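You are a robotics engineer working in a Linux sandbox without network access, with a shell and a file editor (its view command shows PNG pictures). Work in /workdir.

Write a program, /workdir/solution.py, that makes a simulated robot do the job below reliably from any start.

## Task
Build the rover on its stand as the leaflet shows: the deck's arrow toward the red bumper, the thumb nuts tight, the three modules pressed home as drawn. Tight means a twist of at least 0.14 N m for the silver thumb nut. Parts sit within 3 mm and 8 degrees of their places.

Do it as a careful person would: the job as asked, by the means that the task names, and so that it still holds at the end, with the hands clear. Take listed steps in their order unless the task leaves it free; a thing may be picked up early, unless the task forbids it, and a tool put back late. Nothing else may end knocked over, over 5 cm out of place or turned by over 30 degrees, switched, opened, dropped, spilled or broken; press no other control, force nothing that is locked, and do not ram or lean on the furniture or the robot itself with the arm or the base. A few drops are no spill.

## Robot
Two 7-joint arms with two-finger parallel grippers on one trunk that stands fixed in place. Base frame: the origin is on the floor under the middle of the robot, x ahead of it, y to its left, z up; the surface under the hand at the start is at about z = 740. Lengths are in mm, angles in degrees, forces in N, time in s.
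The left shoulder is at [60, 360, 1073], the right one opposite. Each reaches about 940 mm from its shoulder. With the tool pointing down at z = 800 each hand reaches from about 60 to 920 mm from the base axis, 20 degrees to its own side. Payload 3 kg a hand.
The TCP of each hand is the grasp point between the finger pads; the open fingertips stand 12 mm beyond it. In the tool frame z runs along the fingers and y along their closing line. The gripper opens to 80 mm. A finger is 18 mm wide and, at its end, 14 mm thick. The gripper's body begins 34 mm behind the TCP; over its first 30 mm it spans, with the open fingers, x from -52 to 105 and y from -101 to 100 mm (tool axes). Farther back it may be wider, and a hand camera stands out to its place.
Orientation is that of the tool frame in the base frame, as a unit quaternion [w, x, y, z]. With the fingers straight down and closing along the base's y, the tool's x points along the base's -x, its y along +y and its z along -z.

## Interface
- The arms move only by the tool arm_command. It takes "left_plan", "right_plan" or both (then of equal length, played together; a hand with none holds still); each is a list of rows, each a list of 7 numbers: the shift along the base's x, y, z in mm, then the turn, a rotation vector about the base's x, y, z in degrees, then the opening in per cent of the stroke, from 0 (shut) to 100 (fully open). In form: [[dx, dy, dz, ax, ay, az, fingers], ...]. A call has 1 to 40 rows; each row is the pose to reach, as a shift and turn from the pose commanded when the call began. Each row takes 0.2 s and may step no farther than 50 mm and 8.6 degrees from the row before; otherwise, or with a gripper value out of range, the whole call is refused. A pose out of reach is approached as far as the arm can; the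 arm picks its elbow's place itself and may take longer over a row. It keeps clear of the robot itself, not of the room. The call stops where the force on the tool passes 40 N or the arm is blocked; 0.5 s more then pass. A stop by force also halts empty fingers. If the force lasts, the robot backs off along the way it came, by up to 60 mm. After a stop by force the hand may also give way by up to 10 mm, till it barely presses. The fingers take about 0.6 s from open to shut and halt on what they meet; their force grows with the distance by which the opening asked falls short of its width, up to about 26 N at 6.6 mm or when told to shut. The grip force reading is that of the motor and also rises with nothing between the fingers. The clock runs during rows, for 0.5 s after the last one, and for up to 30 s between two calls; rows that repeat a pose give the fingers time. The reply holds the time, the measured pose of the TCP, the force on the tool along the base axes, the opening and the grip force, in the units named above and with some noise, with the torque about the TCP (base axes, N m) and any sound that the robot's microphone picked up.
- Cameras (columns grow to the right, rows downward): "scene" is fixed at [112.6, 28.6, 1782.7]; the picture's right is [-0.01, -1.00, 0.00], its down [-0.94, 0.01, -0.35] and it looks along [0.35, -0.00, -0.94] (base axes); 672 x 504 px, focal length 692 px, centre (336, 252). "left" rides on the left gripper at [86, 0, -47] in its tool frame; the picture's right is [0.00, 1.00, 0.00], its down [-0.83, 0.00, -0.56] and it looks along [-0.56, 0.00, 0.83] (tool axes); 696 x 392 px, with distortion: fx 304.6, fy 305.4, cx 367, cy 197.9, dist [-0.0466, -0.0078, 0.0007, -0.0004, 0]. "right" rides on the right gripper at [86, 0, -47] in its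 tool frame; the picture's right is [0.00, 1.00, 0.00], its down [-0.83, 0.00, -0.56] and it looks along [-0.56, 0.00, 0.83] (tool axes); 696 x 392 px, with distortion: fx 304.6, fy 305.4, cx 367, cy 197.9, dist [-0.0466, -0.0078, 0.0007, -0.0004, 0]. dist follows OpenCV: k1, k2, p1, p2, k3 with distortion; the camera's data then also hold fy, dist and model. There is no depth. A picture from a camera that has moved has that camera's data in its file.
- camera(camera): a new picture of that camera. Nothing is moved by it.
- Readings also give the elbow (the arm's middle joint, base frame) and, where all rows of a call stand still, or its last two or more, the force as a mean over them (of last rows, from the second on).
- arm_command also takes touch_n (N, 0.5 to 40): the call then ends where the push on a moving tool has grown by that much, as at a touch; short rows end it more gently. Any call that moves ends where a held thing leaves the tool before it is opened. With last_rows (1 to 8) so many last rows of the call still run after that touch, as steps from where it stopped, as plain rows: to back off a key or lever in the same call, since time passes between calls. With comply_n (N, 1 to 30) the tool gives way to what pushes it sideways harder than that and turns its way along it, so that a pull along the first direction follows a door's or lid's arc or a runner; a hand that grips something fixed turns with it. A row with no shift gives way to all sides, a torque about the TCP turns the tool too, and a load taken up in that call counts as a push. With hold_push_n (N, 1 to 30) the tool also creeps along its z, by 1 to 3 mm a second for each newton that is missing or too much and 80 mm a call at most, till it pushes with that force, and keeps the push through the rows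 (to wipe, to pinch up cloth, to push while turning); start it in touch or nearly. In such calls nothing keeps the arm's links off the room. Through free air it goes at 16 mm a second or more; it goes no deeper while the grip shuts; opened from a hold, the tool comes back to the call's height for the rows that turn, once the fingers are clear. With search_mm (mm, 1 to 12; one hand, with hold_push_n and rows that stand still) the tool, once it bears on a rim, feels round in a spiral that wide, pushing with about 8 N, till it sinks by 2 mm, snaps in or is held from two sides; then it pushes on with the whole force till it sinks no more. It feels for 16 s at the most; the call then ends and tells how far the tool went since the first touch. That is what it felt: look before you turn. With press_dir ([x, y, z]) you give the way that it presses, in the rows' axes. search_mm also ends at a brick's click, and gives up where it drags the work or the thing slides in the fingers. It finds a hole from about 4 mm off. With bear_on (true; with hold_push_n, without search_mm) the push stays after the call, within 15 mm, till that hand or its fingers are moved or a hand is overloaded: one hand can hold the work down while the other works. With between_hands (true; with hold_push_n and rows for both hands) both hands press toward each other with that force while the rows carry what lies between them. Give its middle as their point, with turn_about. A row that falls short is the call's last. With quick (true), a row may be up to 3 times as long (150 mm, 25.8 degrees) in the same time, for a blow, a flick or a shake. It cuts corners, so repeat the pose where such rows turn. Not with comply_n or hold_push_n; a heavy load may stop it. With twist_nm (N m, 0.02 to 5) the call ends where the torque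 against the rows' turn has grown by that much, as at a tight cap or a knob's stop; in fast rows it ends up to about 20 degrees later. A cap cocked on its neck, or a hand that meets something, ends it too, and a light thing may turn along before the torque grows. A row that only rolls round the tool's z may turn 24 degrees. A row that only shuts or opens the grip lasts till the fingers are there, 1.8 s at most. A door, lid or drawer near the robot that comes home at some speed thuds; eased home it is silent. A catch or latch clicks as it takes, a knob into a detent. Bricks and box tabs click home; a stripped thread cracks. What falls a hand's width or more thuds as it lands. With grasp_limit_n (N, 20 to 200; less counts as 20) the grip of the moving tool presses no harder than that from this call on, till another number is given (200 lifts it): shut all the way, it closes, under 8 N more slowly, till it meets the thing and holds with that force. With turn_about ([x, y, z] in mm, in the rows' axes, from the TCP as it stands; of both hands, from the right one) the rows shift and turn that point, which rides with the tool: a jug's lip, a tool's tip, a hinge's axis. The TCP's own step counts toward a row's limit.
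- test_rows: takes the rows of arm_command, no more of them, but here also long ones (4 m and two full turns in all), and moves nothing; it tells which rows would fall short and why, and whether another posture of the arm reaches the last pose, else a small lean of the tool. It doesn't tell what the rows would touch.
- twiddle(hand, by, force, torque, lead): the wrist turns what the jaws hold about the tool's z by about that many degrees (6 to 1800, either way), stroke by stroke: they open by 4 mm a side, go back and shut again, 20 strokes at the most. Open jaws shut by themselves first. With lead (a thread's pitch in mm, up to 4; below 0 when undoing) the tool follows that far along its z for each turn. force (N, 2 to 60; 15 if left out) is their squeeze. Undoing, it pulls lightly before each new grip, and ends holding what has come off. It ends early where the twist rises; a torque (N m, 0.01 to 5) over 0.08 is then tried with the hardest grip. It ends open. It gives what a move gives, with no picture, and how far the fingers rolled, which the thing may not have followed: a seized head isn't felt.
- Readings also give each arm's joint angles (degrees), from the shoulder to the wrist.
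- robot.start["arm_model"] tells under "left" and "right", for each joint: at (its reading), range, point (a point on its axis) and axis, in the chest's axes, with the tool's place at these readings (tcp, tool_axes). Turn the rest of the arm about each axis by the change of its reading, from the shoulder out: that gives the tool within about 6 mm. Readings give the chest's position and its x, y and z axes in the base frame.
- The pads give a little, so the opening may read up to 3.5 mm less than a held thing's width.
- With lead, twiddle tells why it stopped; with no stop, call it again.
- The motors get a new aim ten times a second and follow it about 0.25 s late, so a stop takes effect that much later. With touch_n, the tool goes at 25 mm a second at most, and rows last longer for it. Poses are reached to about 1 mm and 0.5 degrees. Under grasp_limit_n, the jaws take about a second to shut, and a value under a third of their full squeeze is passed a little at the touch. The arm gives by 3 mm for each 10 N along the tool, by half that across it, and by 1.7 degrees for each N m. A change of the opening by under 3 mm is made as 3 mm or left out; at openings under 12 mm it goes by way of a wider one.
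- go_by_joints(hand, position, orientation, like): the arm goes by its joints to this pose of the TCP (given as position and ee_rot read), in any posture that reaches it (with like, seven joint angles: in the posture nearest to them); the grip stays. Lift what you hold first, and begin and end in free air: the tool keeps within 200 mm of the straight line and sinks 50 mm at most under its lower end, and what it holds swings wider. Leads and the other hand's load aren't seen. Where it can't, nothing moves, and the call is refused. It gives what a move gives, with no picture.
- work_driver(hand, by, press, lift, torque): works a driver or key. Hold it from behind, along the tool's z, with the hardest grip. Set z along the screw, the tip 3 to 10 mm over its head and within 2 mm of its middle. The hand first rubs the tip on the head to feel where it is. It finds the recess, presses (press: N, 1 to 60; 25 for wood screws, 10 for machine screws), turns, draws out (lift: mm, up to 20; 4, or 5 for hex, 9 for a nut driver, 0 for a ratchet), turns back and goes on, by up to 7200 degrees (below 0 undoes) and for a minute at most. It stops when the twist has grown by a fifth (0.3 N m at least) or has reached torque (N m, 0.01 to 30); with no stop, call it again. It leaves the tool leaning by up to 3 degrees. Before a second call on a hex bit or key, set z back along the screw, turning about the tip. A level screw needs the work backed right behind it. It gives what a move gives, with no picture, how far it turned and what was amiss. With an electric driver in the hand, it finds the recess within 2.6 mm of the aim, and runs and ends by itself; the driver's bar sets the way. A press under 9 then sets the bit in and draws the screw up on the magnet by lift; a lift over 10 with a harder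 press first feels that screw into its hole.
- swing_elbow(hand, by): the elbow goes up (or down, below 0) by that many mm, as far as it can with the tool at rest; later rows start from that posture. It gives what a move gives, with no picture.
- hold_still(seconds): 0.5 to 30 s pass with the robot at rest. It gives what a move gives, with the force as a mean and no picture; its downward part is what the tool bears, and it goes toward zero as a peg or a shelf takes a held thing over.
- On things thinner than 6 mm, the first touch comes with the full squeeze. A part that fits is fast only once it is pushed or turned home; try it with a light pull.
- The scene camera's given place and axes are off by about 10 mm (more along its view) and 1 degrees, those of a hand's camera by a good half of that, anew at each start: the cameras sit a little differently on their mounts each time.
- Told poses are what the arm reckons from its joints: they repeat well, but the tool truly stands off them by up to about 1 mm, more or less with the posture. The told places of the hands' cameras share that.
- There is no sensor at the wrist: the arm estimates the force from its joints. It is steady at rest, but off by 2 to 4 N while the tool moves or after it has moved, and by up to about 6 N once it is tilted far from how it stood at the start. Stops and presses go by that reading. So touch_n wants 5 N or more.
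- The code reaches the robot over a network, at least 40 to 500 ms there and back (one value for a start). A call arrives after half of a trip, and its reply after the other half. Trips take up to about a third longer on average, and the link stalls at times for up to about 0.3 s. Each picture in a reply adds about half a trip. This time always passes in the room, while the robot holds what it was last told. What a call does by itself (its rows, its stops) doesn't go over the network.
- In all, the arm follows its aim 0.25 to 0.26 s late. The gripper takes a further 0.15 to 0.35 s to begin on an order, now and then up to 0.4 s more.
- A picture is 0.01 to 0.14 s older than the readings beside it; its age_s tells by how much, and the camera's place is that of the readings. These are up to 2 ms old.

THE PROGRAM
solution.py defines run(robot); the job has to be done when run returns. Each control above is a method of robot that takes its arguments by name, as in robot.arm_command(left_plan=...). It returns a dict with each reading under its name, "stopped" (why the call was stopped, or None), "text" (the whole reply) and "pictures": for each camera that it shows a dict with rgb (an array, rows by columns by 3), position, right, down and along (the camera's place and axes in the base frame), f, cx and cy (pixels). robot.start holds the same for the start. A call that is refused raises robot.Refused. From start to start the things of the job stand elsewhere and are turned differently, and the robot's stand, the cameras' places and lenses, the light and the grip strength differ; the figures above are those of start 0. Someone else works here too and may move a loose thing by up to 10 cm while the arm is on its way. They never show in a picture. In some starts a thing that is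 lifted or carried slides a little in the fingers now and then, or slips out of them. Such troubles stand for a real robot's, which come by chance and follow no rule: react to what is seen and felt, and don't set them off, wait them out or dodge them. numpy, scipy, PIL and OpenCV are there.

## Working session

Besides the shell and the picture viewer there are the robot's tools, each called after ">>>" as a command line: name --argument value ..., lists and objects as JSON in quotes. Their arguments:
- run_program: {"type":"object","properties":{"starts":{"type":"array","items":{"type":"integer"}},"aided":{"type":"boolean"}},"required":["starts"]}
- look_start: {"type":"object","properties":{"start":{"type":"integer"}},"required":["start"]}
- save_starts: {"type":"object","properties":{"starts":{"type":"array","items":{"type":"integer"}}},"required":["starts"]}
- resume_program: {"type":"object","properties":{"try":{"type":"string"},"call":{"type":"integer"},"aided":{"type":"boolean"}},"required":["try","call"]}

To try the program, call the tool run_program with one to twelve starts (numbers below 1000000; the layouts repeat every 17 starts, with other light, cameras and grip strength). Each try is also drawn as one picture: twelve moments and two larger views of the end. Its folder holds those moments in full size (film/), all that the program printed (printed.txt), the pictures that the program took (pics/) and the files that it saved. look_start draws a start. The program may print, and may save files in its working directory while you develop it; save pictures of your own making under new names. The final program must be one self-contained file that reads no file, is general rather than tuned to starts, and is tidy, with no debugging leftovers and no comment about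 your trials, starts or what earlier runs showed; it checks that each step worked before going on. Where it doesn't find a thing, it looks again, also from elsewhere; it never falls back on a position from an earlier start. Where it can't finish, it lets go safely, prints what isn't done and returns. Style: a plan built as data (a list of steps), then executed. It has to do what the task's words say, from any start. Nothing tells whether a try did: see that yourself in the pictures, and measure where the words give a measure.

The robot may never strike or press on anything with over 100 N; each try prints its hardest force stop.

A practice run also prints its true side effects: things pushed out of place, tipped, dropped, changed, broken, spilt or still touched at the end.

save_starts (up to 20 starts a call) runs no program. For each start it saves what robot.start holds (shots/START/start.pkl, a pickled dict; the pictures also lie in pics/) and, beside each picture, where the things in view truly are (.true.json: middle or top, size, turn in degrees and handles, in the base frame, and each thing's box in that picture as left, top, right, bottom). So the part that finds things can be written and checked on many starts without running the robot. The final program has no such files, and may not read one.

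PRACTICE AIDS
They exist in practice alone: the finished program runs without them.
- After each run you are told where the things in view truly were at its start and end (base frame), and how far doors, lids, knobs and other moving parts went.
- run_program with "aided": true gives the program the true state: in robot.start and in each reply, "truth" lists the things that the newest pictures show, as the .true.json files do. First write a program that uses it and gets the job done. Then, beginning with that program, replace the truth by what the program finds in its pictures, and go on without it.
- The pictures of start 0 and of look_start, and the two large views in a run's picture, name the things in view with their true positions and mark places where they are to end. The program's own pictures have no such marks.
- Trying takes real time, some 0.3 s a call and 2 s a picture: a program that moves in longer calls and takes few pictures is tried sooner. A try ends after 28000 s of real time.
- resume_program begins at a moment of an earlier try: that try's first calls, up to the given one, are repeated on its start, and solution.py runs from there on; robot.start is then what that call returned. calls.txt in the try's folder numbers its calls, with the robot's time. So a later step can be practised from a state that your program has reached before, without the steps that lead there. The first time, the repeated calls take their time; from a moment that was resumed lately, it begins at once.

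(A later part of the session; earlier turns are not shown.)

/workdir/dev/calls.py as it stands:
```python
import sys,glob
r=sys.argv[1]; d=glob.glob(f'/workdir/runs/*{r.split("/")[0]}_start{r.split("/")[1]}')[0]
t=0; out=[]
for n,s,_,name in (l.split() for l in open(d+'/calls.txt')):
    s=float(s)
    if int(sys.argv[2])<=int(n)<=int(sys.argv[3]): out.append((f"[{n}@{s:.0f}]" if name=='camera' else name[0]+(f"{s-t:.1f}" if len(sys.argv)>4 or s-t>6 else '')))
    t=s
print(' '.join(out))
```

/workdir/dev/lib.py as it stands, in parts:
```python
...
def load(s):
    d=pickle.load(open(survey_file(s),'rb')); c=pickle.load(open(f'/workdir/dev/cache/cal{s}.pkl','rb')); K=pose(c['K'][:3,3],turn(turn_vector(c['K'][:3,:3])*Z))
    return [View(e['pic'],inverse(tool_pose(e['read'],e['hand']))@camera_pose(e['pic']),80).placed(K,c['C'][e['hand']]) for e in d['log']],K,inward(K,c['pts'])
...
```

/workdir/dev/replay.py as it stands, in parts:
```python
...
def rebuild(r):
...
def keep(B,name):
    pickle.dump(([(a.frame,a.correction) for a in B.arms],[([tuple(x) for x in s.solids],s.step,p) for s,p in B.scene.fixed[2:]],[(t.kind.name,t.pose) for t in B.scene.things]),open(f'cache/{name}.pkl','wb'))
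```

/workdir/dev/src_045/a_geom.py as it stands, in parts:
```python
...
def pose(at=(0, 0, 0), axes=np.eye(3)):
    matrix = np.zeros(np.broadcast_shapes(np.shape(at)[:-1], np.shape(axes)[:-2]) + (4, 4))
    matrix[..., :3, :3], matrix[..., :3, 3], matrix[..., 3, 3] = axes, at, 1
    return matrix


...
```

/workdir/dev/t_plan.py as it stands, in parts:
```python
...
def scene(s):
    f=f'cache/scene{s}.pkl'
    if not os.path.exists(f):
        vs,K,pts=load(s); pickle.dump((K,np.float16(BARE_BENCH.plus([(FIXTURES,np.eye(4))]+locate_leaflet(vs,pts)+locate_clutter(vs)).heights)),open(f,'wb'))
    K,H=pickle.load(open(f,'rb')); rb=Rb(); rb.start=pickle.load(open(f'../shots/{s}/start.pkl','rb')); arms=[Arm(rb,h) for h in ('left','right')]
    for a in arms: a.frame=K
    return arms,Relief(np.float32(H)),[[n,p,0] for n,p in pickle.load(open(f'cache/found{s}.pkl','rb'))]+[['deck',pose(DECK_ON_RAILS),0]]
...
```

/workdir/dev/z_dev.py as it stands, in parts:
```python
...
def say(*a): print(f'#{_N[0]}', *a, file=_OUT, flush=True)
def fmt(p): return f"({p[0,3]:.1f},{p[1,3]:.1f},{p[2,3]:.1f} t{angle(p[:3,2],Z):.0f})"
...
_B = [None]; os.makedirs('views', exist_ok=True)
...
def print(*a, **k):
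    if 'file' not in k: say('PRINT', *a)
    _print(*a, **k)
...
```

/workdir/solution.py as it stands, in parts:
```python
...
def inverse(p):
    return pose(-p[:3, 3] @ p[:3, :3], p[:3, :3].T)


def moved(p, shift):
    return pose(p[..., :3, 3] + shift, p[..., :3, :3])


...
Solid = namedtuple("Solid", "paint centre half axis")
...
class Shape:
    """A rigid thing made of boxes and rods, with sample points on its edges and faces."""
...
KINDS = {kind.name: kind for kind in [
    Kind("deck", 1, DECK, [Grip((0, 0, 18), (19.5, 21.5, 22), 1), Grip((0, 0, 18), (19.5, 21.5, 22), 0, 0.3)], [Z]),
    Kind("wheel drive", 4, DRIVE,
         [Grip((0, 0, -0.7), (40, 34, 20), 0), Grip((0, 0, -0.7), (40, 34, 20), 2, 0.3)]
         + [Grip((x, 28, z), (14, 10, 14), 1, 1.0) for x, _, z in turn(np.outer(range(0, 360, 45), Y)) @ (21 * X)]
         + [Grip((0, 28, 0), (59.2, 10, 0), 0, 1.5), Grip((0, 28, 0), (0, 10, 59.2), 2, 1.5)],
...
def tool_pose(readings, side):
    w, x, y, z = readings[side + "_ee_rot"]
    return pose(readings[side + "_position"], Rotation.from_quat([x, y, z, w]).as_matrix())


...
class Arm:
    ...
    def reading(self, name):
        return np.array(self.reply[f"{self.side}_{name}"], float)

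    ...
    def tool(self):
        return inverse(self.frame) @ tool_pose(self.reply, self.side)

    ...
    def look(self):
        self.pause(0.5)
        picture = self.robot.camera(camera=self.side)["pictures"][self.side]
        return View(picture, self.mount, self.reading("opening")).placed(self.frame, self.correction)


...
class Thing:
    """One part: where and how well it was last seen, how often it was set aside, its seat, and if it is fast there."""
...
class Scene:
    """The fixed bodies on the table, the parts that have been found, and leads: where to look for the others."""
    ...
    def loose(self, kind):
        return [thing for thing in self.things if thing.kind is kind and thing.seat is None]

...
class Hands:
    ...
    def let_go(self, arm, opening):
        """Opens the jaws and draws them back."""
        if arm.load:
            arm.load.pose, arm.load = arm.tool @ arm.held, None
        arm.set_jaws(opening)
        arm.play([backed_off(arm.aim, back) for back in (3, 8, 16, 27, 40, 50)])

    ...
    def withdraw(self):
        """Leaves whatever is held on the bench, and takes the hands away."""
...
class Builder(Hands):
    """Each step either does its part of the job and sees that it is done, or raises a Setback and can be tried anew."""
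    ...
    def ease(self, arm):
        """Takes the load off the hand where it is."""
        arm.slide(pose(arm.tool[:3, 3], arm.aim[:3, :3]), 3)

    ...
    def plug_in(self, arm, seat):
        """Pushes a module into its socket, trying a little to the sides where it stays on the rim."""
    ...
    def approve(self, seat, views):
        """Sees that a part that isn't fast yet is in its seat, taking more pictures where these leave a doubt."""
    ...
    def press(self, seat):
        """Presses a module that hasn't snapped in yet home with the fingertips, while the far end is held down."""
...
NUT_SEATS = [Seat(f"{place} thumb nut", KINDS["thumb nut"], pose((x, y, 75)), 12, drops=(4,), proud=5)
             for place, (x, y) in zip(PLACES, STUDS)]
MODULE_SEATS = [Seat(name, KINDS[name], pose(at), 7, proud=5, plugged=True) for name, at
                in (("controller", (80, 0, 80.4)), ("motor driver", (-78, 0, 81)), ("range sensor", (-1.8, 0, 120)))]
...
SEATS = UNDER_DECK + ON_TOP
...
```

View /workdir/v/ends.jpg

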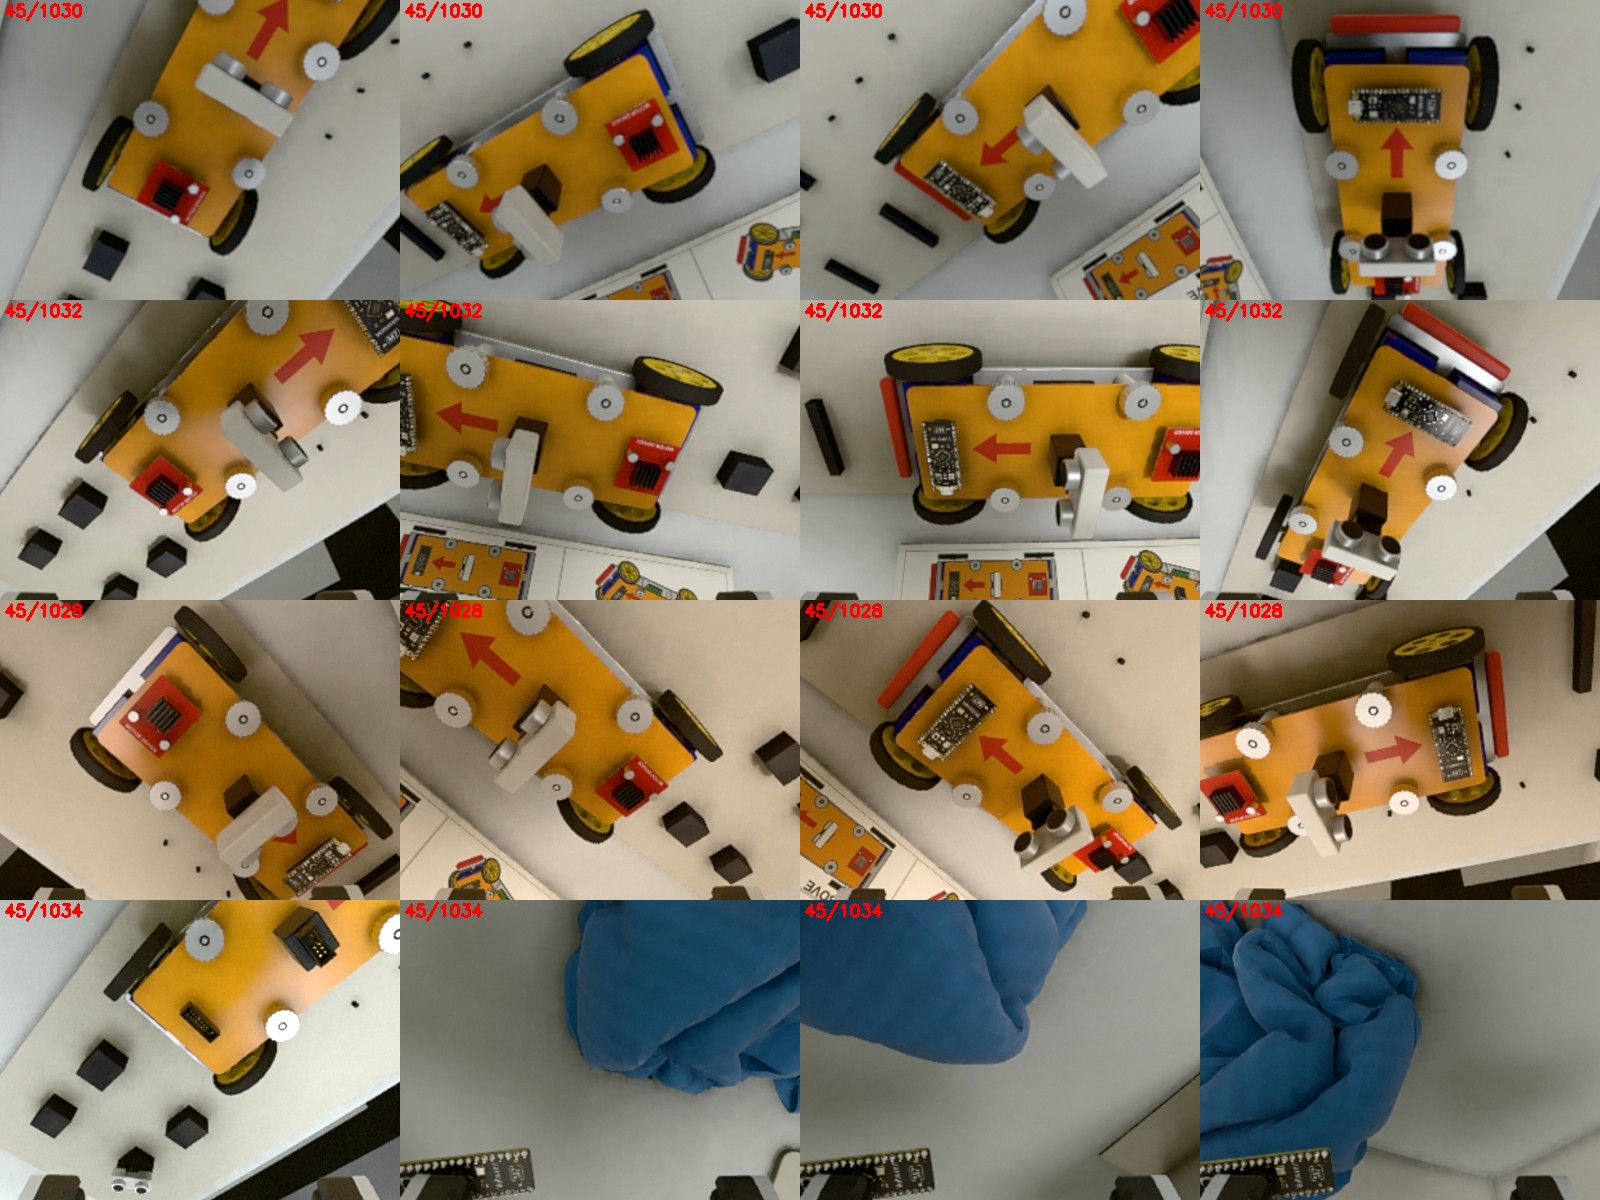

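```bash
cd /workdir/dev; python calls.py 45/1028 83 560 t | fold -w 230; echo; python calls.py 45/1028 1020 1177 t | fold -w 230
```

```text
[83@132] a1.9 g3.6 h1.3 [87@140] a2.3 a1.7 a0.9 a1.0 a1.6 a1.6 a1.1 a1.5 g3.2 a2.3 h1.2 [99@158] a1.7 a1.0 a0.9 a0.9 a1.0 a1.1 a1.1 a1.2 a1.1 a1.3 a1.9 h1.2 [112@173] g5.3 h1.2 [115@180] g3.6 h1.2 [118@185] a2.2 a1.7 a1.5 a1.6 a1.
2 a1.3 a1.3 a1.7 g4.3 a3.7 h1.3 [130@207] a1.7 a1.2 a1.1 a1.1 a1.2 a1.1 a1.5 a1.9 h1.3 [140@219] g3.9 a1.8 h1.2 [144@226] g2.2 h1.3 [147@230] a2.2 a1.7 a1.5 a1.6 a1.2 a1.4 a1.5 g2.1 a2.6 h1.2 [158@247] a1.6 a1.2 a1.1 a1.2 a1.1 a1.
1 a1.3 a2.0 h1.2 [168@259] g21.7 h1.4 [171@283] a1.7 g4.2 h1.3 [175@290] a2.2 a1.7 a1.6 a1.7 a1.2 a1.4 g3.5 a2.3 h1.2 [185@307] a2.2 a1.6 a1.9 g17.4 h1.3 [191@332] a1.6 g2.4 a1.3 h1.2 [196@338] a2.4 a1.7 a1.5 a1.7 a1.1 a1.5 g3.6 a
1.5 h1.2 [206@355] a2.2 a1.5 a2.0 a2.4 g2.2 a1.3 h1.2 [214@368] a1.7 g3.2 a1.4 h1.3 [219@376] g3.6 h1.3 [222@381] g7.5 h1.2 [225@390] h3.4 a1.6 g2.7 h1.3 [230@399] g5.1 h1.3 [233@406] g3.3 h1.3 [236@410] g7.5 h1.3 [239@420] a1.6 g
2.3 a1.2 h1.3 [244@426] a2.5 a1.6 a2.1 a1.6 a1.1 a1.9 g2.0 a3.5 h1.3 [254@444] a1.8 a1.1 a1.1 a1.2 a1.1 a1.1 a1.6 a1.9 h1.2 [264@456] a2.9 g4.9 a1.2 h1.3 [269@467] g3.5 h1.2 [272@472] a2.2 a1.7 a1.7 a1.5 a1.1 a1.6 a1.7 g2.3 a2.8 h
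1.3 [283@490] a1.8 a1.1 a1.2 a1.1 a1.2 a1.1 a1.2 a1.7 a2.0 h1.2 [294@504] g5.9 g3.0 h1.3 [298@514] a2.4 a1.3 g4.7 a2.7 h1.3 [304@527] a2.2 a1.7 a0.9 a0.9 a1.6 a1.6 a1.1 a1.9 g2.9 a1.7 h1.3 [316@545] a1.6 a1.0 a1.0 a0.9 a1.0 a1.1 a
1.2 a1.1 a1.1 a1.2 a1.1 a1.1 a1.2 a1.1 a1.2 a1.1 a1.1 a1.2 a1.1 a1.2 a1.5 a2.1 h1.3 [340@573] a2.8 g3.0 a2.3 h1.2 [345@582] g3.2 h1.3 [348@587] a2.2 a0.9 a1.7 a1.6 a1.6 a1.2 a1.9 g1.9 a1.6 h1.3 [359@603] a1.6 a1.0 a1.1 a1.1 a1.1 a
1.2 a1.1 a1.1 a1.2 a1.2 a1.1 a1.2 a1.1 a1.2 a1.1 a1.2 a1.1 a1.6 a1.9 h1.3 [380@628] a4.4 g2.0 a2.7 h1.2 [385@638] g4.8 h1.3 [388@644] a2.2 a1.8 a1.8 a1.5 a1.2 a1.5 a1.6 g3.1 a1.7 h1.3 [399@662] a1.6 a0.9 a0.9 a0.9 a1.0 a1.2 a1.1 a
1.2 a1.2 a1.1 a1.2 a1.1 a1.2 a1.1 a1.1 a1.2 a1.1 a1.2 a1.1 a1.2 a1.3 a1.9 h1.3 [423@690] a2.9 g2.3 a2.2 h1.2 [428@698] g3.1 h1.2 [431@703] a2.2 a1.7 a0.9 a1.0 a1.0 a0.9 a1.2 a1.6 a1.1 a1.9 g2.4 a1.7 h1.2 [445@722] a1.6 a0.9 a1.0 a
1.0 a0.9 a1.1 a1.2 a1.2 a1.1 a1.1 a1.1 a1.2 a1.2 a1.1 a1.2 a1.1 a1.1 a1.1 a1.2 a1.1 a1.4 a1.9 h1.3 [469@749] a2.0 a1.2 g1.5 h1.2 [474@756] g3.9 h1.2 [477@761] a2.1 h1.2 [480@764] g3.9 h1.3 [483@770] g7.2 h1.2 [486@778] a1.6 g3.5 a
1.3 h1.2 [491@786] a2.3 a1.8 a1.3 a1.6 a1.1 a1.6 g2.4 a2.5 h1.2 [501@802] a1.7 a0.9 a1.0 a0.9 a1.0 a1.1 a1.2 a1.1 a1.1 a1.1 a1.2 a1.1 a1.1 a1.1 a1.2 a1.5 a1.9 h1.2 [520@824] a2.1 g1.6 a3.7 h1.3 [525@833] g3.3 h1.2 [528@838] a2.3 a
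1.8 a0.9 a0.9 a0.9 a1.5 a1.6 a1.1 a1.4 a2.0 g1.7 a2.6 h1.2 [542@858] a1.7 a1.1 a1.2 a1.2 a1.1 a1.1 a1.2 a1.5 a1.9 h1.3 [553@872] a1.5 g5.1 a1.9 a1.5 h1.3 [559@883] a2.5

g1.5 a1.8 h1.3 [1023@1699] a1.4 a1.3 g4.5 a3.3 h1.2 [1029@1711] a2.3 a1.8 a1.6 a1.5 a1.2 a1.9 g4.4 a1.6 h1.2 [1039@1729] a1.5 h1.3 [1042@1732] a1.7 a1.0 a1.0 a0.9 a1.0 a0.9 a0.9 a1.0 a0.9 a1.0 a1.0 a0.9 a1.0 a1.0 a0.9 a0.9 a1.0 a1
.7 a1.5 a2.0 g4.7 a2.2 h1.3 [1066@1763] a1.7 g1.6 h1.2 [1070@1767] a2.2 a1.8 a2.1 a1.6 a1.2 a1.1 a1.9 g3.1 a2.2 h1.3 [1081@1786] a1.7 a0.9 a0.9 a1.0 a0.9 a0.9 a1.0 a0.9 a0.9 a1.0 a1.0 a0.9 a1.0 a0.9 a0.9 a1.8 a1.3 a1.9 a5.2 g4.2 a
3.2 h1.2 [1104@1820] a1.5 g2.5 h1.3 [1108@1825] a2.2 a1.7 a0.9 a1.0 a0.9 a2.0 a1.6 a1.1 a2.0 g4.8 a3.4 a2.1 h1.2 [1122@1850] a2.2 a2.0 a1.9 g5.7 h1.2 [1128@1864] g2.8 h1.3 [1131@1868] a2.2 a1.8 a2.0 a1.7 a1.1 a1.4 a2.1 g4.4 a1.8 h
1.2 [1142@1888] a1.7 a0.9 a1.0 a0.9 a0.9 a0.9 a1.0 a0.9 a1.0 a0.9 a1.0 a0.9 a0.9 a1.0 a1.0 a0.9 a1.5 a1.6 a2.0 a1.5 a1.3 g2.7 h1.2 [1166@1916] g5.4 h1.3 [1169@1923] a2.1 h1.2 [1172@1926] g3.9 h1.2 [1175@1932] h7.4 g3.9
```

```bash
cd /workdir/dev; python calls.py 45/1028 559 1023 t | fold -w 230; echo; python calls.py 45/1034 1040 1300 t | fold -w 230; cat ../runs/045_start1034/printed.txt | cut -c1-200 | head -30
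```

```text
[559@883] a2.5 a0.9 a1.1 a1.5 a3.5 a1.4 a3.3 a1.1 a1.5 a3.3 a1.5 a3.4 a1.1 a1.6 a3.3 a1.4 a3.5 a1.1 a1.4 a3.3 a1.6 a3.3 a1.2 a1.6 a3.4 a1.3 a3.4 a1.1 a1.5 a3.4 a1.3 a3.4 a1.2 a1.3 a3.3 a1.6 a3.3 a1.1 a1.5 a3.5 a1.3 a3.4 a1.1 a1.5 
a3.4 a1.5 a3.4 a1.1 a1.6 a1.1 a1.6 a1.1 a1.7 a1.1 a1.4 a1.1 a1.3 a1.2 a1.3 a1.1 a1.6 a1.1 a1.5 a1.2 a1.3 a1.1 a1.5 a1.2 a1.5 a1.1 a1.3 a1.2 a1.5 a1.1 a1.8 a1.2 a1.3 a1.1 a1.6 a1.2 a1.5 a1.1 a2.0 a1.1 a1.5 a1.1 a1.4 a1.1 a1.6 a1.1 
a1.6 a1.1 a1.6 a1.1 a1.5 a1.9 h1.3 [657@1051] a1.5 g2.7 a1.8 h1.2 [662@1058] a2.4 a0.9 a1.0 a0.9 a1.0 a1.2 a1.5 a3.5 a1.8 a3.3 a1.1 a1.6 a3.4 a1.3 a3.8 a1.1 a1.4 a1.1 a1.5 a1.1 a1.5 a1.2 a1.5 a1.1 a1.6 a1.1 a1.6 a1.1 a1.7 a1.2 a1.
3 a1.1 a1.6 a1.1 a1.5 a1.1 a1.6 a1.1 a1.6 a1.2 a1.5 a1.2 a1.5 a1.1 a1.6 a1.1 a1.3 a1.2 a1.5 a1.2 a1.3 a2.1 a2.3 g5.8 a3.3 h1.2 [719@1149] a1.7 g3.3 h1.3 [723@1156] a2.2 a1.8 a1.7 a1.7 a1.1 a1.5 a1.6 g2.1 a1.6 h1.2 [734@1172] a1.6 
a1.1 a1.2 a1.1 a1.1 a1.2 a1.1 a1.1 a1.5 a1.9 h1.3 [746@1187] a1.5 g3.6 a1.7 a1.5 h1.2 [752@1196] a2.5 a1.1 a1.5 a3.4 a1.5 a3.3 a1.2 a1.5 a3.4 a1.6 a3.3 a1.1 a1.4 a3.3 a1.5 a3.4 a1.1 a1.4 a3.3 a1.5 a3.6 a1.2 a1.3 a3.3 a1.5 a3.4 a1.
2 a1.3 a3.3 a1.6 a3.3 a1.1 a1.6 a3.3 a1.5 a3.3 a1.2 a1.4 a3.3 a1.3 a3.4 a1.1 a1.8 a3.3 a1.4 a3.3 a1.1 a1.5 a1.2 a1.5 a1.2 a1.6 a1.1 a1.5 a1.2 a1.6 a1.2 a1.5 a1.2 a1.5 a1.2 a1.4 a1.2 a1.5 a1.2 a1.6 a1.1 a1.6 a1.1 a1.9 a1.1 a1.5 a1.
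1 a1.6 a1.2 a1.5 a1.2 a1.3 a1.9 g5.4 g3.2 h1.3 [835@1351] a1.7 g3.2 h1.3 [839@1358] a2.4 a1.7 a2.0 a1.5 a1.2 a1.7 a1.9 g3.3 a2.7 h1.2 [850@1378] a1.6 a1.2 a1.1 a1.1 a1.2 a1.1 a1.6 a1.9 h1.4 [860@1390] a1.5 g4.4 a1.8 a1.5 h1.3 [866
@1401] a2.5 a1.1 a1.3 a3.5 a1.8 a3.3 a1.2 a1.4 a3.4 a1.6 a3.3 a1.1 a1.7 a3.4 a1.5 a3.5 a1.1 a1.6 a3.3 a1.6 a3.3 a1.2 a1.5 a3.3 a1.8 a3.3 a1.1 a1.6 a3.3 a1.6 a3.3 a1.1 a1.5 a3.3 a1.4 a3.3 a1.2 a1.6 a3.3 a1.5 a3.4 a1.1 a1.4 a3.3 a1.
6 a3.5 a1.1 a1.4 a1.1 a1.8 a1.1 a2.0 a1.1 a1.5 a2.0 g4.6 g2.4 h1.3 [925@1523] a1.4 g1.4 h1.2 [929@1528] a2.2 a1.7 a1.5 a1.6 a1.2 a1.9 a1.8 g2.4 a2.1 h1.2 [940@1546] a1.6 a0.9 a1.1 a1.2 a1.1 a1.2 a1.1 a1.1 a1.4 a1.3 a1.9 h1.3 [953@
1561] a1.5 g6.8 a1.8 a1.5 h1.3 [959@1574] a2.4 a1.2 a1.6 a3.3 a1.3 a3.5 a1.2 a1.5 a3.3 a1.7 a3.4 a1.2 a1.5 a3.4 a1.5 a3.4 a1.2 a1.5 a3.3 a1.5 a3.4 a1.1 a1.6 a3.5 a1.5 a3.4 a1.1 a1.6 a3.3 a1.5 a3.4 a1.1 a1.5 a3.3 a1.6 a3.3 a1.1 a1.
8 a3.4 a1.5 a3.3 a1.2 a1.3 a3.3 a1.6 a3.3 a1.2 a1.5 a1.1 a1.3 a1.2 a1.5 a1.2 a1.3 a1.1 a1.5 a1.2 a2.0 a2.0 a1.5 g1.5 a1.8 h1.3 [1023@1699]

a0.9 a1.2 a0.9 a1.2 a0.9 a1.2 a0.9 a1.2 a0.9 a1.4 a0.9 a1.2 a1.0 a1.1 a1.0 a1.3 a1.0 a1.3 a1.0 a1.3 a1.0 a1.1 a1.0 a1.3 a1.0 a1.7 a1.8 g4.5 a2.0 h1.1 [1070@1605] a1.4 g4.2 h1.1 [1074@1612] a2.0 a1.5 a1.4 a1.4 a0.9 a1.5 g1.9 a1.3 h
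1.1 [1084@1625] a1.4 a0.7 a0.8 a0.7 a0.8 a0.7 a0.8 a0.9 a0.7 a0.8 a0.7 a0.8 a0.7 a0.8 a0.7 a0.8 a0.7 a0.8 a0.7 a0.8 a0.7 a0.8 a0.7 a1.8 a1.8 a1.7 h1.1 [1112@1649] a2.0 g1.2 h1.1 [1116@1654] g4.0 h1.1 [1119@1659] g3.3 h1.1 [1122@16
63] g3.9 g3.2 a1.4 a1.9 a1.3 g2.2 a1.9 a2.0 a0.7 a0.8 a0.7 a0.8 a0.7 a0.8 a0.7 a0.8 a0.7 a0.8 a0.7 a0.8 a0.7 a0.8 a0.7 a0.8 a0.7 a0.8 a1.7 a1.8 h2.0 g2.4 a1.7 a1.6 g2.2 h1.0 [1157@1709] g3.7 h1.0 [1160@1714] g3.6 h1.1 [1163@1719] 
h1.7 [1165@1720] h2.3 g1.4 h1.0 [1169@1725] g4.1 h1.0 [1172@1730] g3.2 h1.0 [1175@1735] g2.6 a1.7 a2.0 a1.1 g2.2 a2.0 a0.7 a0.8 a0.7 a0.8 a0.7 a0.8 a0.7 a0.8 a0.7 a0.8 a0.7 a0.8 a0.7 a0.7 a0.8 a0.7 a0.8 a0.7 a0.8 a1.7 a1.8 h2.0 g2
.3 a1.8 a1.5 g2.3 h1.0 [1209@1775] g3.6 h1.1 [1212@1780] g3.7 h1.0 [1215@1784] h1.6 [1217@1786] a1.2 h1.2 [1220@1789] g3.6 h1.0 [1223@1793] g3.7 h1.1 [1226@1798] a2.1 h1.1 [1229@1801] g2.4 h1.1 [1232@1805] h2.7 g1.4 h1.0 [1236@181
0] g3.8 h1.0 [1239@1815] g2.7 h1.0 [1242@1819] g1.6 h1.1 [1245@1822] g4.1 h1.1 [1248@1827] g3.2 h1.1 [1251@1831] g1.7 h1.0 [1254@1834] g6.3 h1.0 [1257@1841] g2.4 h1.0 [1260@1845] g4.4 h1.2 [1263@1850] g3.3 h1.1 [1266@1855] g1.2 h1
.1 [1269@1857] g3.7 h1.1 [1272@1862] g3.7 h1.1 [1275@1867] g4.1 h1.1 [1278@1872] g1.8 h1.1 [1281@1875] g2.1 h1.1 [1284@1878] g1.7 h1.0 [1287@1881] g1.4 h1.0 [1290@1883] g2.3 h1.0 [1293@1887] g1.4 h1.1 [1296@1889] g1.8 h1.0 [1299@1
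892] g2.0
make room round the chassis: the range sensor isn't where it was
press the controller: the controller hasn't gone home
press the controller: the controller isn't where it was
press the controller: no controller lies where a hand can take it
press the controller: the right hand didn't get all the way (stopped (right hand): the arm was blocked (hand on something outside); the commanded pose is now the measured one)
press the controller: no controller lies where a hand can take it
press the controller: no controller lies where a hand can take it
press the controller: no controller lies where a hand can take it
press the controller: no controller lies where a hand can take it
press the controller: no controller lies where a hand can take it
press the controller: no controller lies where a hand can take it
press the controller: no controller lies where a hand can take it
press the controller: no controller lies where a hand can take it
press the controller: no controller lies where a hand can take it
press the controller: no controller lies where a hand can take it
Not done: press the controller, place the motor driver, press the motor driver, place the range sensor, press the range sensor, check the rover
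```

>>> save_starts --starts '[1034,1028]'

```text
shots/1034: start.pkl, pics/000_scene.true.json, pics/000_right.true.json, pics/000_left.true.json
shots/1028: start.pkl, pics/000_scene.true.json, pics/000_right.true.json, pics/000_left.true.json
```

```bash
cd /workdir/dev; cat > /tmp/k.py <<'E'
from replay import *
for r in ('45/1034',):
    B=rebuild(r); keep(B,'k'+r.split('/')[1])
    print([(t.kind.name,t.pose[:3,3].round().tolist()) for t in B.scene.things])
    print([a.correction[:3,3] for a in B.arms], B.arms[0].frame)
E
time PYTHONPATH=.:$PYTHONPATH python /tmp/k.py; cat build.sh; cat src/b_kit.py; cat src/h_scene.py | head -70
```

```text
[('deck', [256.0, 20.0, 23.0]), ('wheel drive', [-194.0, 66.0, 23.0]), ('battery', [-185.0, -178.0, 18.0]), ('wheel drive', [-176.0, -56.0, 29.0]), ('range sensor', [208.0, 104.0, 10.0]), ('wheel drive', [-316.0, -43.0, 25.0]), ('wheel drive', [-5.0, -176.0, 25.0]), ('motor driver', [193.0, -107.0, 17.0]), ('thumb nut', [8.0, 81.0, 14.0]), ('thumb nut', [24.0, -59.0, 14.0]), ('thumb nut', [197.0, -167.0, 13.0]), ('spacer', [137.0, -134.0, 20.0]), ('spacer', [80.0, 106.0, 12.0]), ('spacer', [270.0, 124.0, 12.0]), ('spacer', [424.0, 4.0, 11.0]), ('controller', [285.0, -95.0, 21.0]), ('thumb nut', [309.0, -181.0, 13.0])]
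[array([ 0.23, -0.47, -5.78]), array([ 2.45,  2.27, -0.87])] [[  0.     1.     0.   458.37]
 [ -1.     0.    -0.    32.79]
 [ -0.    -0.     1.   740.78]
 [  0.     0.     0.     1.  ]]
#!/usr/bin/env bash
# build.sh            -> final solution;  build.sh dev "python lines" [extra file] -> with logging wrapper
cd /workdir/dev
cat src/*.py > ../solution.py
if [ "$1" = dev ]; then cat z_dev.py >> ../solution.py; [ -n "$3" ] && cat $3 >> ../solution.py; echo "$2" >> ../solution.py; fi
python -m py_compile ../solution.py && wc -l ../solution.py


# ---------------------------------------------------------------- the kit
# The kit's frame lies on the table under the middle of the chassis: x toward the bumper, z up.

TABLE_HEIGHT, WALL, LEAFLET_WIDTH = 740, 660, 420
MAT_TOP, PLATE_TOP, DECK_TOP, STAND_END = 8, 42, 69, 65
CORNERS = [(-1, 1), (1, 1), (-1, -1), (1, -1)]
STUDS = [(40 * a, 36 * b) for a, b in CORNERS]
POCKETS = [(84 * a, 26 * b) for a, b in CORNERS]
BLOCKS = [(x, y) for x in (-280, -190) for y in (17.5, -92.5)]
HOLDERS = [(222, -95, 32), (285, -95, 47), (342, -95, 21.6)]
DECK_ON_RAILS = (255, 20, 23)

TABLE, MAT = box(PALE, (1220, 700, 30), (50, 137, -15)), box(PALE, (780, 280, MAT_TOP), (0, -55, MAT_TOP / 2))
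BENCH = Shape([TABLE, MAT], step=6)
SHADE = Shape([box(DARK, (256, 128, 1), (0, 0, MAT_TOP))])
LEAFLET = Shape([box(MIXED, (LEAFLET_WIDTH + 10, 324, 6), (0, 3, -3))], step=10)
CHASSIS = Shape(
    [box(PALE, (232, 92, 3), (0, 0, 40.5)), box(RED, (10, 79, 9), (120, 0, PLATE_TOP))]
    + [wall for x, y in POCKETS for wall in walls(DARK, (41.1, 35.1), 2, 6.2, (x, y, PLATE_TOP))]
    + walls(DARK, (37.1, 71.1), 2, 6.2, (0, 0, PLATE_TOP))
    + [rod(METAL, 4.5, 38, (x, y, PLATE_TOP + 19)) for x, y in STUDS], step=3)
BOARD = Shape(
    [box(DARK, (2 * STAND_END, 70, 31), (0, 0, 23.5)), box(YELLOW, (85, 14, 0.1), (328, -183, MAT_TOP))]
    + [box(DARK, (35.8, 29.8, 22), (x, y, MAT_TOP + 11)) for x, y in BLOCKS]
    + [rod(DARK, 4.2, 6, (10 + 45 * k, -100, MAT_TOP + 3)) for k in range(4)]
    + [wall for x, y, long in HOLDERS for wall in walls(DARK, (6.2, long - 6), 3, 10, (x, y, MAT_TOP))], step=3)
FIXTURES = Shape(CHASSIS.solids + BOARD.solids, step=3)
RAILS = Shape([box(DARK, (9.8, 69.7, 12), (x, 20, MAT_TOP + 6)) for x in (195, 315)], step=3)

DRIVE = Shape([box(BLUE, (40, 34, 20), (0, 0, -0.7)), box(MIXED, (30, 16, 0.1), (0, -2, 9.3)),
               rod(DARK, 59.2, 9.6, (0, 28, 0), 1), rod(YELLOW, 49.2, 10, (0, 28, 0), 1)])
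BATTERY = Shape([box(GREEN, (36, 70, 19), (0, 0, 0))] + [box(WHITE, (14.1, 60.2, 0.1), (x, 0, 9.5)) for x in (-8, 8)])
SPACER = Shape([rod(WHITE, 12.1, 23.8, (0, 0, 0)), rod(DARK, 5.4, 23.9, (0, 0, 0))], step=1.2)
NUT = Shape([rod(METAL, 21.4, 9, (0, 0, 1.5)), rod(METAL, 12.5, 3, (0, 0, -4.5)), rod(DARK, 5.4, 12.1, (0, 0, 0))],
            step=1.5)
DECK = Shape([box(ORANGE, (199.4, 85.6, 3), (0, 0, -1.5)), box(DARK, (19.5, 21.5, 29.6), (0, 0, 14.8)),
              box(DARK, (9, 18.6, 39), (0, 0, 19.5)), box(DARK, (9, 44, 9), (80, 0, 4.5)),
              box(DARK, (9, 28.8, 9), (-78, 0, 4.5))] + [rod(MIXED, 6, 0.1, (x, y, 0)) for x, y in STUDS], step=3)
DRIVER = Shape([box(RED, (34, 40, 0.1), (0, 0, 0)), box(PALE, (34, 40, 1.5), (0, 0, -0.8)),
                box(RED, (34, 40, 0.1), (0, 0, -1.6)), box(DARK, (5.5, 25, 8), (0, 0, -5.6)),
                box(DARK, (15.6, 15.6, 9), (0, 3.1, 4.5))] + [rod(METAL, 6, 6.8, (x, -9, 3.4)) for x in (-12.5, 12.5)])
CONTROLLER = Shape([box(DARK, (21, 51, 1.3), (0, 0, -0.65)), box(DARK, (5.5, 40.4, 8), (0, 0, -5.3)),
                    box(METAL, (7.6, 5.6, 2.6), (0, 25.1, 1.3)), box(METAL, (3.8, 3, 0.8), (4, -9.2, 0.4)),
                    box(METAL, (13, 2.2, 0.1), (0, -14.2, 0)), box(METAL, (16, 3, 0.1), (0, 23.8, 0))]
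                   + [box(METAL, (3.6, 4.3, 1.2), (x, 13.8, 0.6)) for x in (-4.1, 4.1)]
                   + [box(METAL, (2.4, 50, 0.6), (x, 0, 0.3)) for x in (-9.3, 9.3)], step=1.5)
SONAR = Shape([box(WHITE, (11.6, 46, 22), (0, 0, 0)), box(DARK, (5.5, 14.6, 8), (2, 0, -15))]
              + [rod(METAL, 16, 7, (9.3, y, 0), 0) for y in (-13, 13)]
              + [rod(DARK, 13, 0.1, (12.8, y, 0), 0) for y in (-13, 13)])

STROKE, FINGERTIP = 80, 12.5
FINGER = Shape([box(DARK, (wide, thick, front - back), (0, thick / 2, (front + back) / 2)) for wide, thick, back, front
                in ((18, 14, -5.5, FINGERTIP), (20, 18, -12, -5.5), (21, 22, -18, -12), (21, 26, -34, -18))])
PALM = Shape([box(WHITE, (40, 202, 30), (0, 0, -49)), box(WHITE, (62, 204, 42), (0, 0, -85)),
              box(WHITE, (26, 30, 38), (-40, 0, -63)), box(DARK, (37, 44, 34), (88.5, 0, -66)),
              box(DARK, (56, 30, 30), (54, 0, -83)), rod(WHITE, 120, 130, (0, 0, -171))])


def finger_poses(opening):
    """Where the two fingers are in the tool frame."""
    return [pose(opening / 2 * Y), pose(-opening / 2 * Y, turn(180 * Z))]


# Two opposite faces that the jaws can hold: their middle, the size of the box that they bound, the axis
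# across them, and how much less this grip is liked than the best one.
Grip = namedtuple("Grip", "centre size axis cost", defaults=[0])
Grasps = namedtuple("Grasps", "tools widths costs families")


class Kind:
    """A sort of part: how it looks, where jaws hold it, which ways up it can rest, and which turns leave it alike."""

    def __init__(self, name, count, shape, grips, steady_rests, other_rests=(), alike=(0 * Z,)):
        self.name, self.count, self.shape, self.grips = name, count, shape, grips
        self.steady_rests, self.rests = unit(steady_rests), unit([steady_rests[0], *other_rests, *steady_rests[1:]])
        self.alike, self.round = pose(axes=turn(np.array(alike))), len(alike) > 2
        self.skin = np.concatenate(shape.rims)
        self.corners = self.skin[np.unique(np.argmax(self.skin @ directions(80).T, 0))]

    @cached_property
    def sketches(self):
        """For each direction of sight: edge points, their tangents, face points, their paints, and both weights."""
        shape, rows = self.shape, []
        points, normals, areas, colours = shape.faces(shape.step)
        for sight in SIGHTS:
            eye = shape.middle + 200 * sight
            shown = outline(shape, np.eye(4), eye)[0]
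            drawn = length(np.cross(shape.edges[1][shown], sight))
            bare = shape.cast(eye, unit(points - eye))[0] > length(points - eye) - 0.05
            telling = bare * areas * abs(normals @ sight) * np.where(colours > METAL, 1, 0.12)
            e, f = (np.searchsorted(np.cumsum(w), (np.arange(48) + 0.5) / 48 * w.sum()) for w in (drawn, telling))
            rows.append((shape.edges[0][shown[e]].T, shape.edges[1][shown[e]].T, points[f].T, colours[f],
                         drawn.sum(), telling.sum()))
        edges, tangents, faces, colours, drawn, telling = map(np.array, zip(*rows))
        return *map(np.float32, (edges, tangents, faces)), colours, drawn / drawn.mean(), telling / telling.mean()

    @cached_property
    def grasps(self):
        """Tool poses in the part's frame at which the pads hold it well and nothing else of the hand meets it."""
        found = []
        for grip in self.grips:
            across, half = np.eye(3)[grip.axis], np.array(grip.size) / 2 * (np.arange(3) != grip.axis)
            face = np.array(list(itertools.product(*(h * spaced(h, 1.5) for h in half))))
            width, step = grip.size[grip.axis], np.clip(half.max() / 5, 1.5, 4)
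            shifts = np.array([(a * step, 0, b)
                               for a in range(-5, 6) for b in np.arange(-half.max() - 12, 4, 0.7 * step)])
            for degrees in np.arange(0, 360, 7.5):
                along = turn(degrees * across) @ np.roll(across, 1)
                axes = np.c_[np.cross(across, along), across, along]
                pads = face @ axes - shifts[:, None]
                depth = np.minimum(9 - abs(pads[..., 0]), np.minimum(FINGERTIP - 0.5 - pads[..., 2], pads[..., 2] + 7))
                hold = np.minimum(ramp(depth, 0, 2.5).sum(1) / np.sum(length(face) < 7.5), 1)
                kept, hold = shifts[hold > 0.33], hold[hold > 0.33]
                skin = (self.skin[::2] - grip.centre) @ axes - kept[:, None]
                beside = np.maximum(abs(skin[..., 0]) - 10, skin[..., 2] - FINGERTIP)
                room = np.minimum(np.where(abs(skin[..., 1]) > width / 2 + 0.3, beside, 9), skin[..., 2] + 33).min(1)
                lever = (self.shape.middle - grip.centre) @ axes - kept - 4 * Z
                costs = (grip.cost + 3 * (1 - hold) ** 2 + 0.03 * abs(lever[:, 0]) + 0.01 * abs(lever[:, 2])
                         + ramp(room, 5, 1))
                tools, costs = pose(grip.centre + kept @ axes.T, axes)[room > 2], costs[room > 2]
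                for flip in (0,) if self.round else (0, 180):
                    found.append((tools @ pose(axes=turn(flip * Z)), width + 0 * costs, costs, len(found) + 0 * costs))
        return Grasps(*(np.concatenate(column) for column in zip(*found)))


SIGHTS = directions(160)
ROUND = [a * Z for a in range(0, 360, 15)]
KINDS = {kind.name: kind for kind in [
    Kind("deck", 1, DECK, [Grip((0, 0, 18), (19.5, 21.5, 22), 1), Grip((0, 0, 18), (19.5, 21.5, 22), 0, 0.3)], [Z]),
    Kind("wheel drive", 4, DRIVE,
         [Grip((0, 0, -0.7), (40, 34, 20), 0), Grip((0, 0, -0.7), (40, 34, 20), 2, 0.3)]
         + [Grip((x, 28, z), (14, 10, 14), 1, 1.0) for x, _, z in turn(np.outer(range(0, 360, 45), Y)) @ (21 * X)]
         + [Grip((0, 28, 0), (59.2, 10, 0), 0, 1.5), Grip((0, 28, 0), (0, 10, 59.2), 2, 1.5)],
         [(0, 0.44, 0.9), Y, -Y, (0.97, 0.24, 0), (-0.97, 0.24, 0), (0, 0.42, -0.91)]),
    Kind("battery", 1, BATTERY, [Grip((0, 0, 0), (36, 70, 19), 0), Grip((0, 0, 0), (36, 70, 19), 2, 0.3),
                                 Grip((0, 0, 0), (36, 70, 19), 1, 1)], [Z, X, -X, -Z, Y, -Y], [], [0 * Z, 180 * Z]),
    Kind("motor driver", 1, DRIVER, [Grip((0, 0, -0.8), (34, 40, 0), 0), Grip((0, 0, -0.8), (34, 40, 0), 1, 0.1),
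                                     Grip((0, 3.1, 4.5), (15.6, 15.6, 9), 1, 0.6)],
         [Z, (0.5, 0, 0.87), (-0.5, 0, 0.87), -Z]),
    Kind("controller", 1, CONTROLLER, [Grip((0, 0, -0.6), (21, 51, 0), 0), Grip((0, 1.2, 0), (8, 53.4, 0), 1, 1.5),
                                       Grip((0, 0, -5.3), (5.5, 40.4, 8), 1, 1)],
         [Z, (1, 0, 1), (-1, 0, 1), -Z]),
    Kind("range sensor", 1, SONAR, [Grip((0, 0, 0), (12, 46, 22), 1), Grip((3.5, 0, 0), (18.6, 16, 10), 0, 1),
                                    Grip((2, 0, -4), (5.5, 14.6, 30), 2, 1)], [X, Y, -Y, -X, -Z], [Z]),
    Kind("thumb nut", 4, NUT, [Grip((0, 0, 1.5), (0, 21.4, 9), 1), Grip((0, 0, 0), (9, 9, 12), 2, 0.5)],
         [Z, X, -Z], [], ROUND),
    Kind("spacer", 4, SPACER,
         [Grip((0, 0, 0), (0, 12, 24), 1), Grip((0, 0, 0), (8, 8, 24), 2, 0.5), Grip((3.5, 0, 0), (4, 4, 24), 2, 4)],
         [Z, X], [], ROUND + [turn(half / 2) @ (180 * X) for half in ROUND]),
]}


# ---------------------------------------------------------------- what lies where

class Thing:
    """One part: where and how well it was last seen, how often it was set aside, its seat, and if it is fast there."""

    def __init__(self, kind, where, sure=1.0):
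        self.kind, self.pose, self.sure = kind, where, sure
        self.stopovers, self.seat, self.fast = 0, None, False

    @property
    def body(self):
        return self.kind.shape, self.pose

    @property
    def spot(self):
        return outward(self.pose, self.kind.shape.middle)

    def lies_on(self, other):
        plumb_line = self.spot - np.outer(range(0, 30, 2), Z)
        return other is not self and other.kind.shape.distance(inward(other.pose, plumb_line)).min() < 0


class Scene:
    """The fixed bodies on the table, the parts that have been found, and leads: where to look for the others."""

    def __init__(self, surroundings=()):
        self.things, self.leads, self.once_lost, self.shunned = [], [], [], []
        self.surround(surroundings)

    def surround(self, surroundings):
        self.fixed, self.reliefs = [(FIXTURES, np.eye(4)), (RAILS, np.eye(4)), *surroundings], {}
        self.ground = Relief(BARE_BENCH.layers, self.shunned).plus(self.fixed)

    def leave_behind(self, shift):
        """Shifts all that isn't on the work board, as the frame goes along with the board."""
        self.surround([(shape, shift @ where) for shape, where in self.fixed[2:]])
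        for thing in self.things:
            if BARE_BENCH.at(thing.spot) < 1:
                thing.pose = shift @ thing.pose

    def bodies(self, but=None):
        return self.fixed + [thing.body for thing in self.things if thing is not but]

    def relief(self, but=None):
        bodies = self.bodies(but)[len(self.fixed):]
        key = np.array([where for _, where in bodies]).tobytes()
        if key not in self.reliefs:
            self.reliefs = dict([*self.reliefs.items(), (key, self.ground.plus(bodies))][-2:])
        return self.reliefs[key]

    def loose(self, kind):
        return [thing for thing in self.things if thing.kind is kind and thing.seat is None]

    def seated(self, seat):
        return next((thing for thing in self.things if thing.seat is seat), None)

    def missing(self):
        return [kind for kind in KINDS.values() if sum(thing.kind is kind for thing in self.things) < kind.count]

    def near(self, points, within, but):
        """The parts near some points, the nearest first, that haven't been set aside often."""
        gaps = {thing: thing.kind.shape.distance(inward(thing.pose, points)).min()
                for thing in self.things if thing is not but and thing.stopovers < 3}
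        return [thing for thing in sorted(gaps, key=gaps.get) if gaps[thing] < within]

    def obstacles(self, seat):
        """The loose parts that lie on the rover, on a part for a seat, or where that part is to be."""
        return [thing for thing in self.things if thing.seat is None and (
real	0m22.738s
user	0m22.537s
sys	0m0.458s
```

```bash
cd /workdir/dev; ls ../runs/045_start1034/pics | awk -F_ '$1>1060 && $1<1230' | grep png | tr '\n' ' '; cat > x_kept.py <<'E'
def kept(robot):
    """Builder in a resumed state of a final-build try, with the calibration from cache; seats up to the nuts are filled."""
    now = robot.start; robot.start = pickle.load(open(SAVED, 'rb')); b = Builder(robot); _B[0] = b
    arms, fixed, things = pickle.load(open(KEPT, 'rb'))
    for a, (f, c) in zip(b.arms, arms):
        a.reply = now; a.commanded = tool_pose(now, a.side); a.jaws = float(a.reading('opening')); a.frame, a.correction = f, c
    b.scene = Scene([(Shape([Solid(*x) for x in s], st), p) for s, st, p in fixed])
    for seat in SEATS[:-3]:
        t = Thing(seat.kind, seat.pose); t.seat = seat; t.fast = seat in NUT_SEATS; b.scene.things.append(t)
    b.scene.things += [Thing(KINDS[n], p) for n, p in things if n in ('controller', 'motor driver', 'range sensor')]
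    return b
E
cat > x_1034.py <<'E'
def _run(robot):
    b = kept(robot); seat = MODULE_SEATS[0]
    arm = min(b.arms, key=lambda a: a.tool[2, 3]); b.working = arm
    thing = b.scene.loose(seat.kind)[0]; arm.load = thing; arm.jaws = 0
    arm.held = inverse(arm.tool) @ moved(seat.pose, (seat.entry + 12) * Z)
    say('TOOL', arm.tool, 'held', arm.held)
    arm.snapped = False
    b.plug_in(arm, seat)
    say('after', fmt(arm.tool @ arm.held)); arm.look()
    b.ease(arm); arm.look()
    b.let_go(arm, arm.reading('opening') + 10)
    thing.pose, thing.seat, thing.fast = seat.pose, seat, arm.snapped
    b.approve(seat, [arm.look()])
    b.press(seat)
    b.withdraw()
E
cat x_kept.py x_1034.py > /tmp/x.py; bash build.sh dev 'SAVED="/workdir/shots/1034/start.pkl"; KEPT="/workdir/dev/cache/k1034.pkl"' /tmp/x.py
```

```text
1132_right.png 1136_right.png 1146_right.png 1175_right.png 1179_right.png 1182_right.png 1185_right.png 1220_left.png 1223_left.png 1226_left.png 1228_left.png 2639 ../solution.py
```

>>> resume_program --try "045_start1034" --call 1084 --aided true

```text
start 1034: the program ran to its end; ended at 1654 s after 29 calls; force stops 0; side effects: none; picture: runs/047_start1034/film.png
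truly, at the start (base frame, mm): wheel drive middle [402.0, 200.0, 772.0], turned -10.0 degrees; wheel drive middle [287.0, 41.0, 768.0], turned 133.0 degrees; wheel drive middle [531.0, 225.0, 765.0], turned 75.0 degrees; wheel drive middle [421.0, 350.0, 768.0], turned 101.0 degrees; rover battery middle [280.0, 217.0, 757.0], turned -178.0 degrees; deck spacer middle [324.0, -105.0, 760.0], turned -57.0 degrees; deck spacer middle [582.0, -236.0, 752.0], turned -5.0 degrees; deck spacer middle [563.0, -47.0, 752.0], turned -53.0 degrees; deck spacer middle [463.0, -391.0, 752.0], turned -116.0 degrees; rover deck middle [478.0, -223.0, 781.0], turned -90.0 degrees; silver thumb nut middle [292.0, -165.0, 754.0], turned 108.0 degrees; silver thumb nut middle [539.0, 24.0, 754.0], turned 75.0 degrees; silver thumb nut middle [399.0, 8.0, 754.0], turned -174.0 degrees; silver thumb nut middle [278.0, -277.0, 754.0], turned 126.0 degrees; motor driver middle [351.0, -161.0, 757.0], turned 74.0 degrees; rover controller middle [364.0, -253.0, 758.0], turned -90.0 degrees
truly, at the end (base frame, mm): wheel drive middle [423.0, 115.0, 793.0], turned -90.0 degrees; wheel drive middle [492.0, 116.0, 793.0], turned 91.0 degrees; wheel drive middle [492.0, -52.0, 793.0], turned 90.0 degrees; wheel drive middle [424.0, -53.0, 793.0], turned -90.0 degrees; deck spacer middle [422.0, 72.0, 794.0], turned 28.0 degrees; deck spacer middle [494.0, 72.0, 794.0], turned 25.0 degrees; rover deck middle [458.0, 32.0, 827.0], turned -90.0 degrees; silver thumb nut middle [422.0, 72.0, 815.0], turned -28.0 degrees; silver thumb nut middle [494.0, -8.0, 815.0], turned -67.0 degrees; silver thumb nut middle [494.0, 72.0, 815.0], turned -134.0 degrees; silver thumb nut middle [422.0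, -8.0, 815.0], turned 10.0 degrees; motor driver middle [351.0, -161.0, 757.0], turned 74.0 degrees; rover controller middle [458.0, -48.0, 817.0], turned -90.0 degrees; range sensor middle [365.0, 313.0, 779.0], turned -14.0 degrees
```

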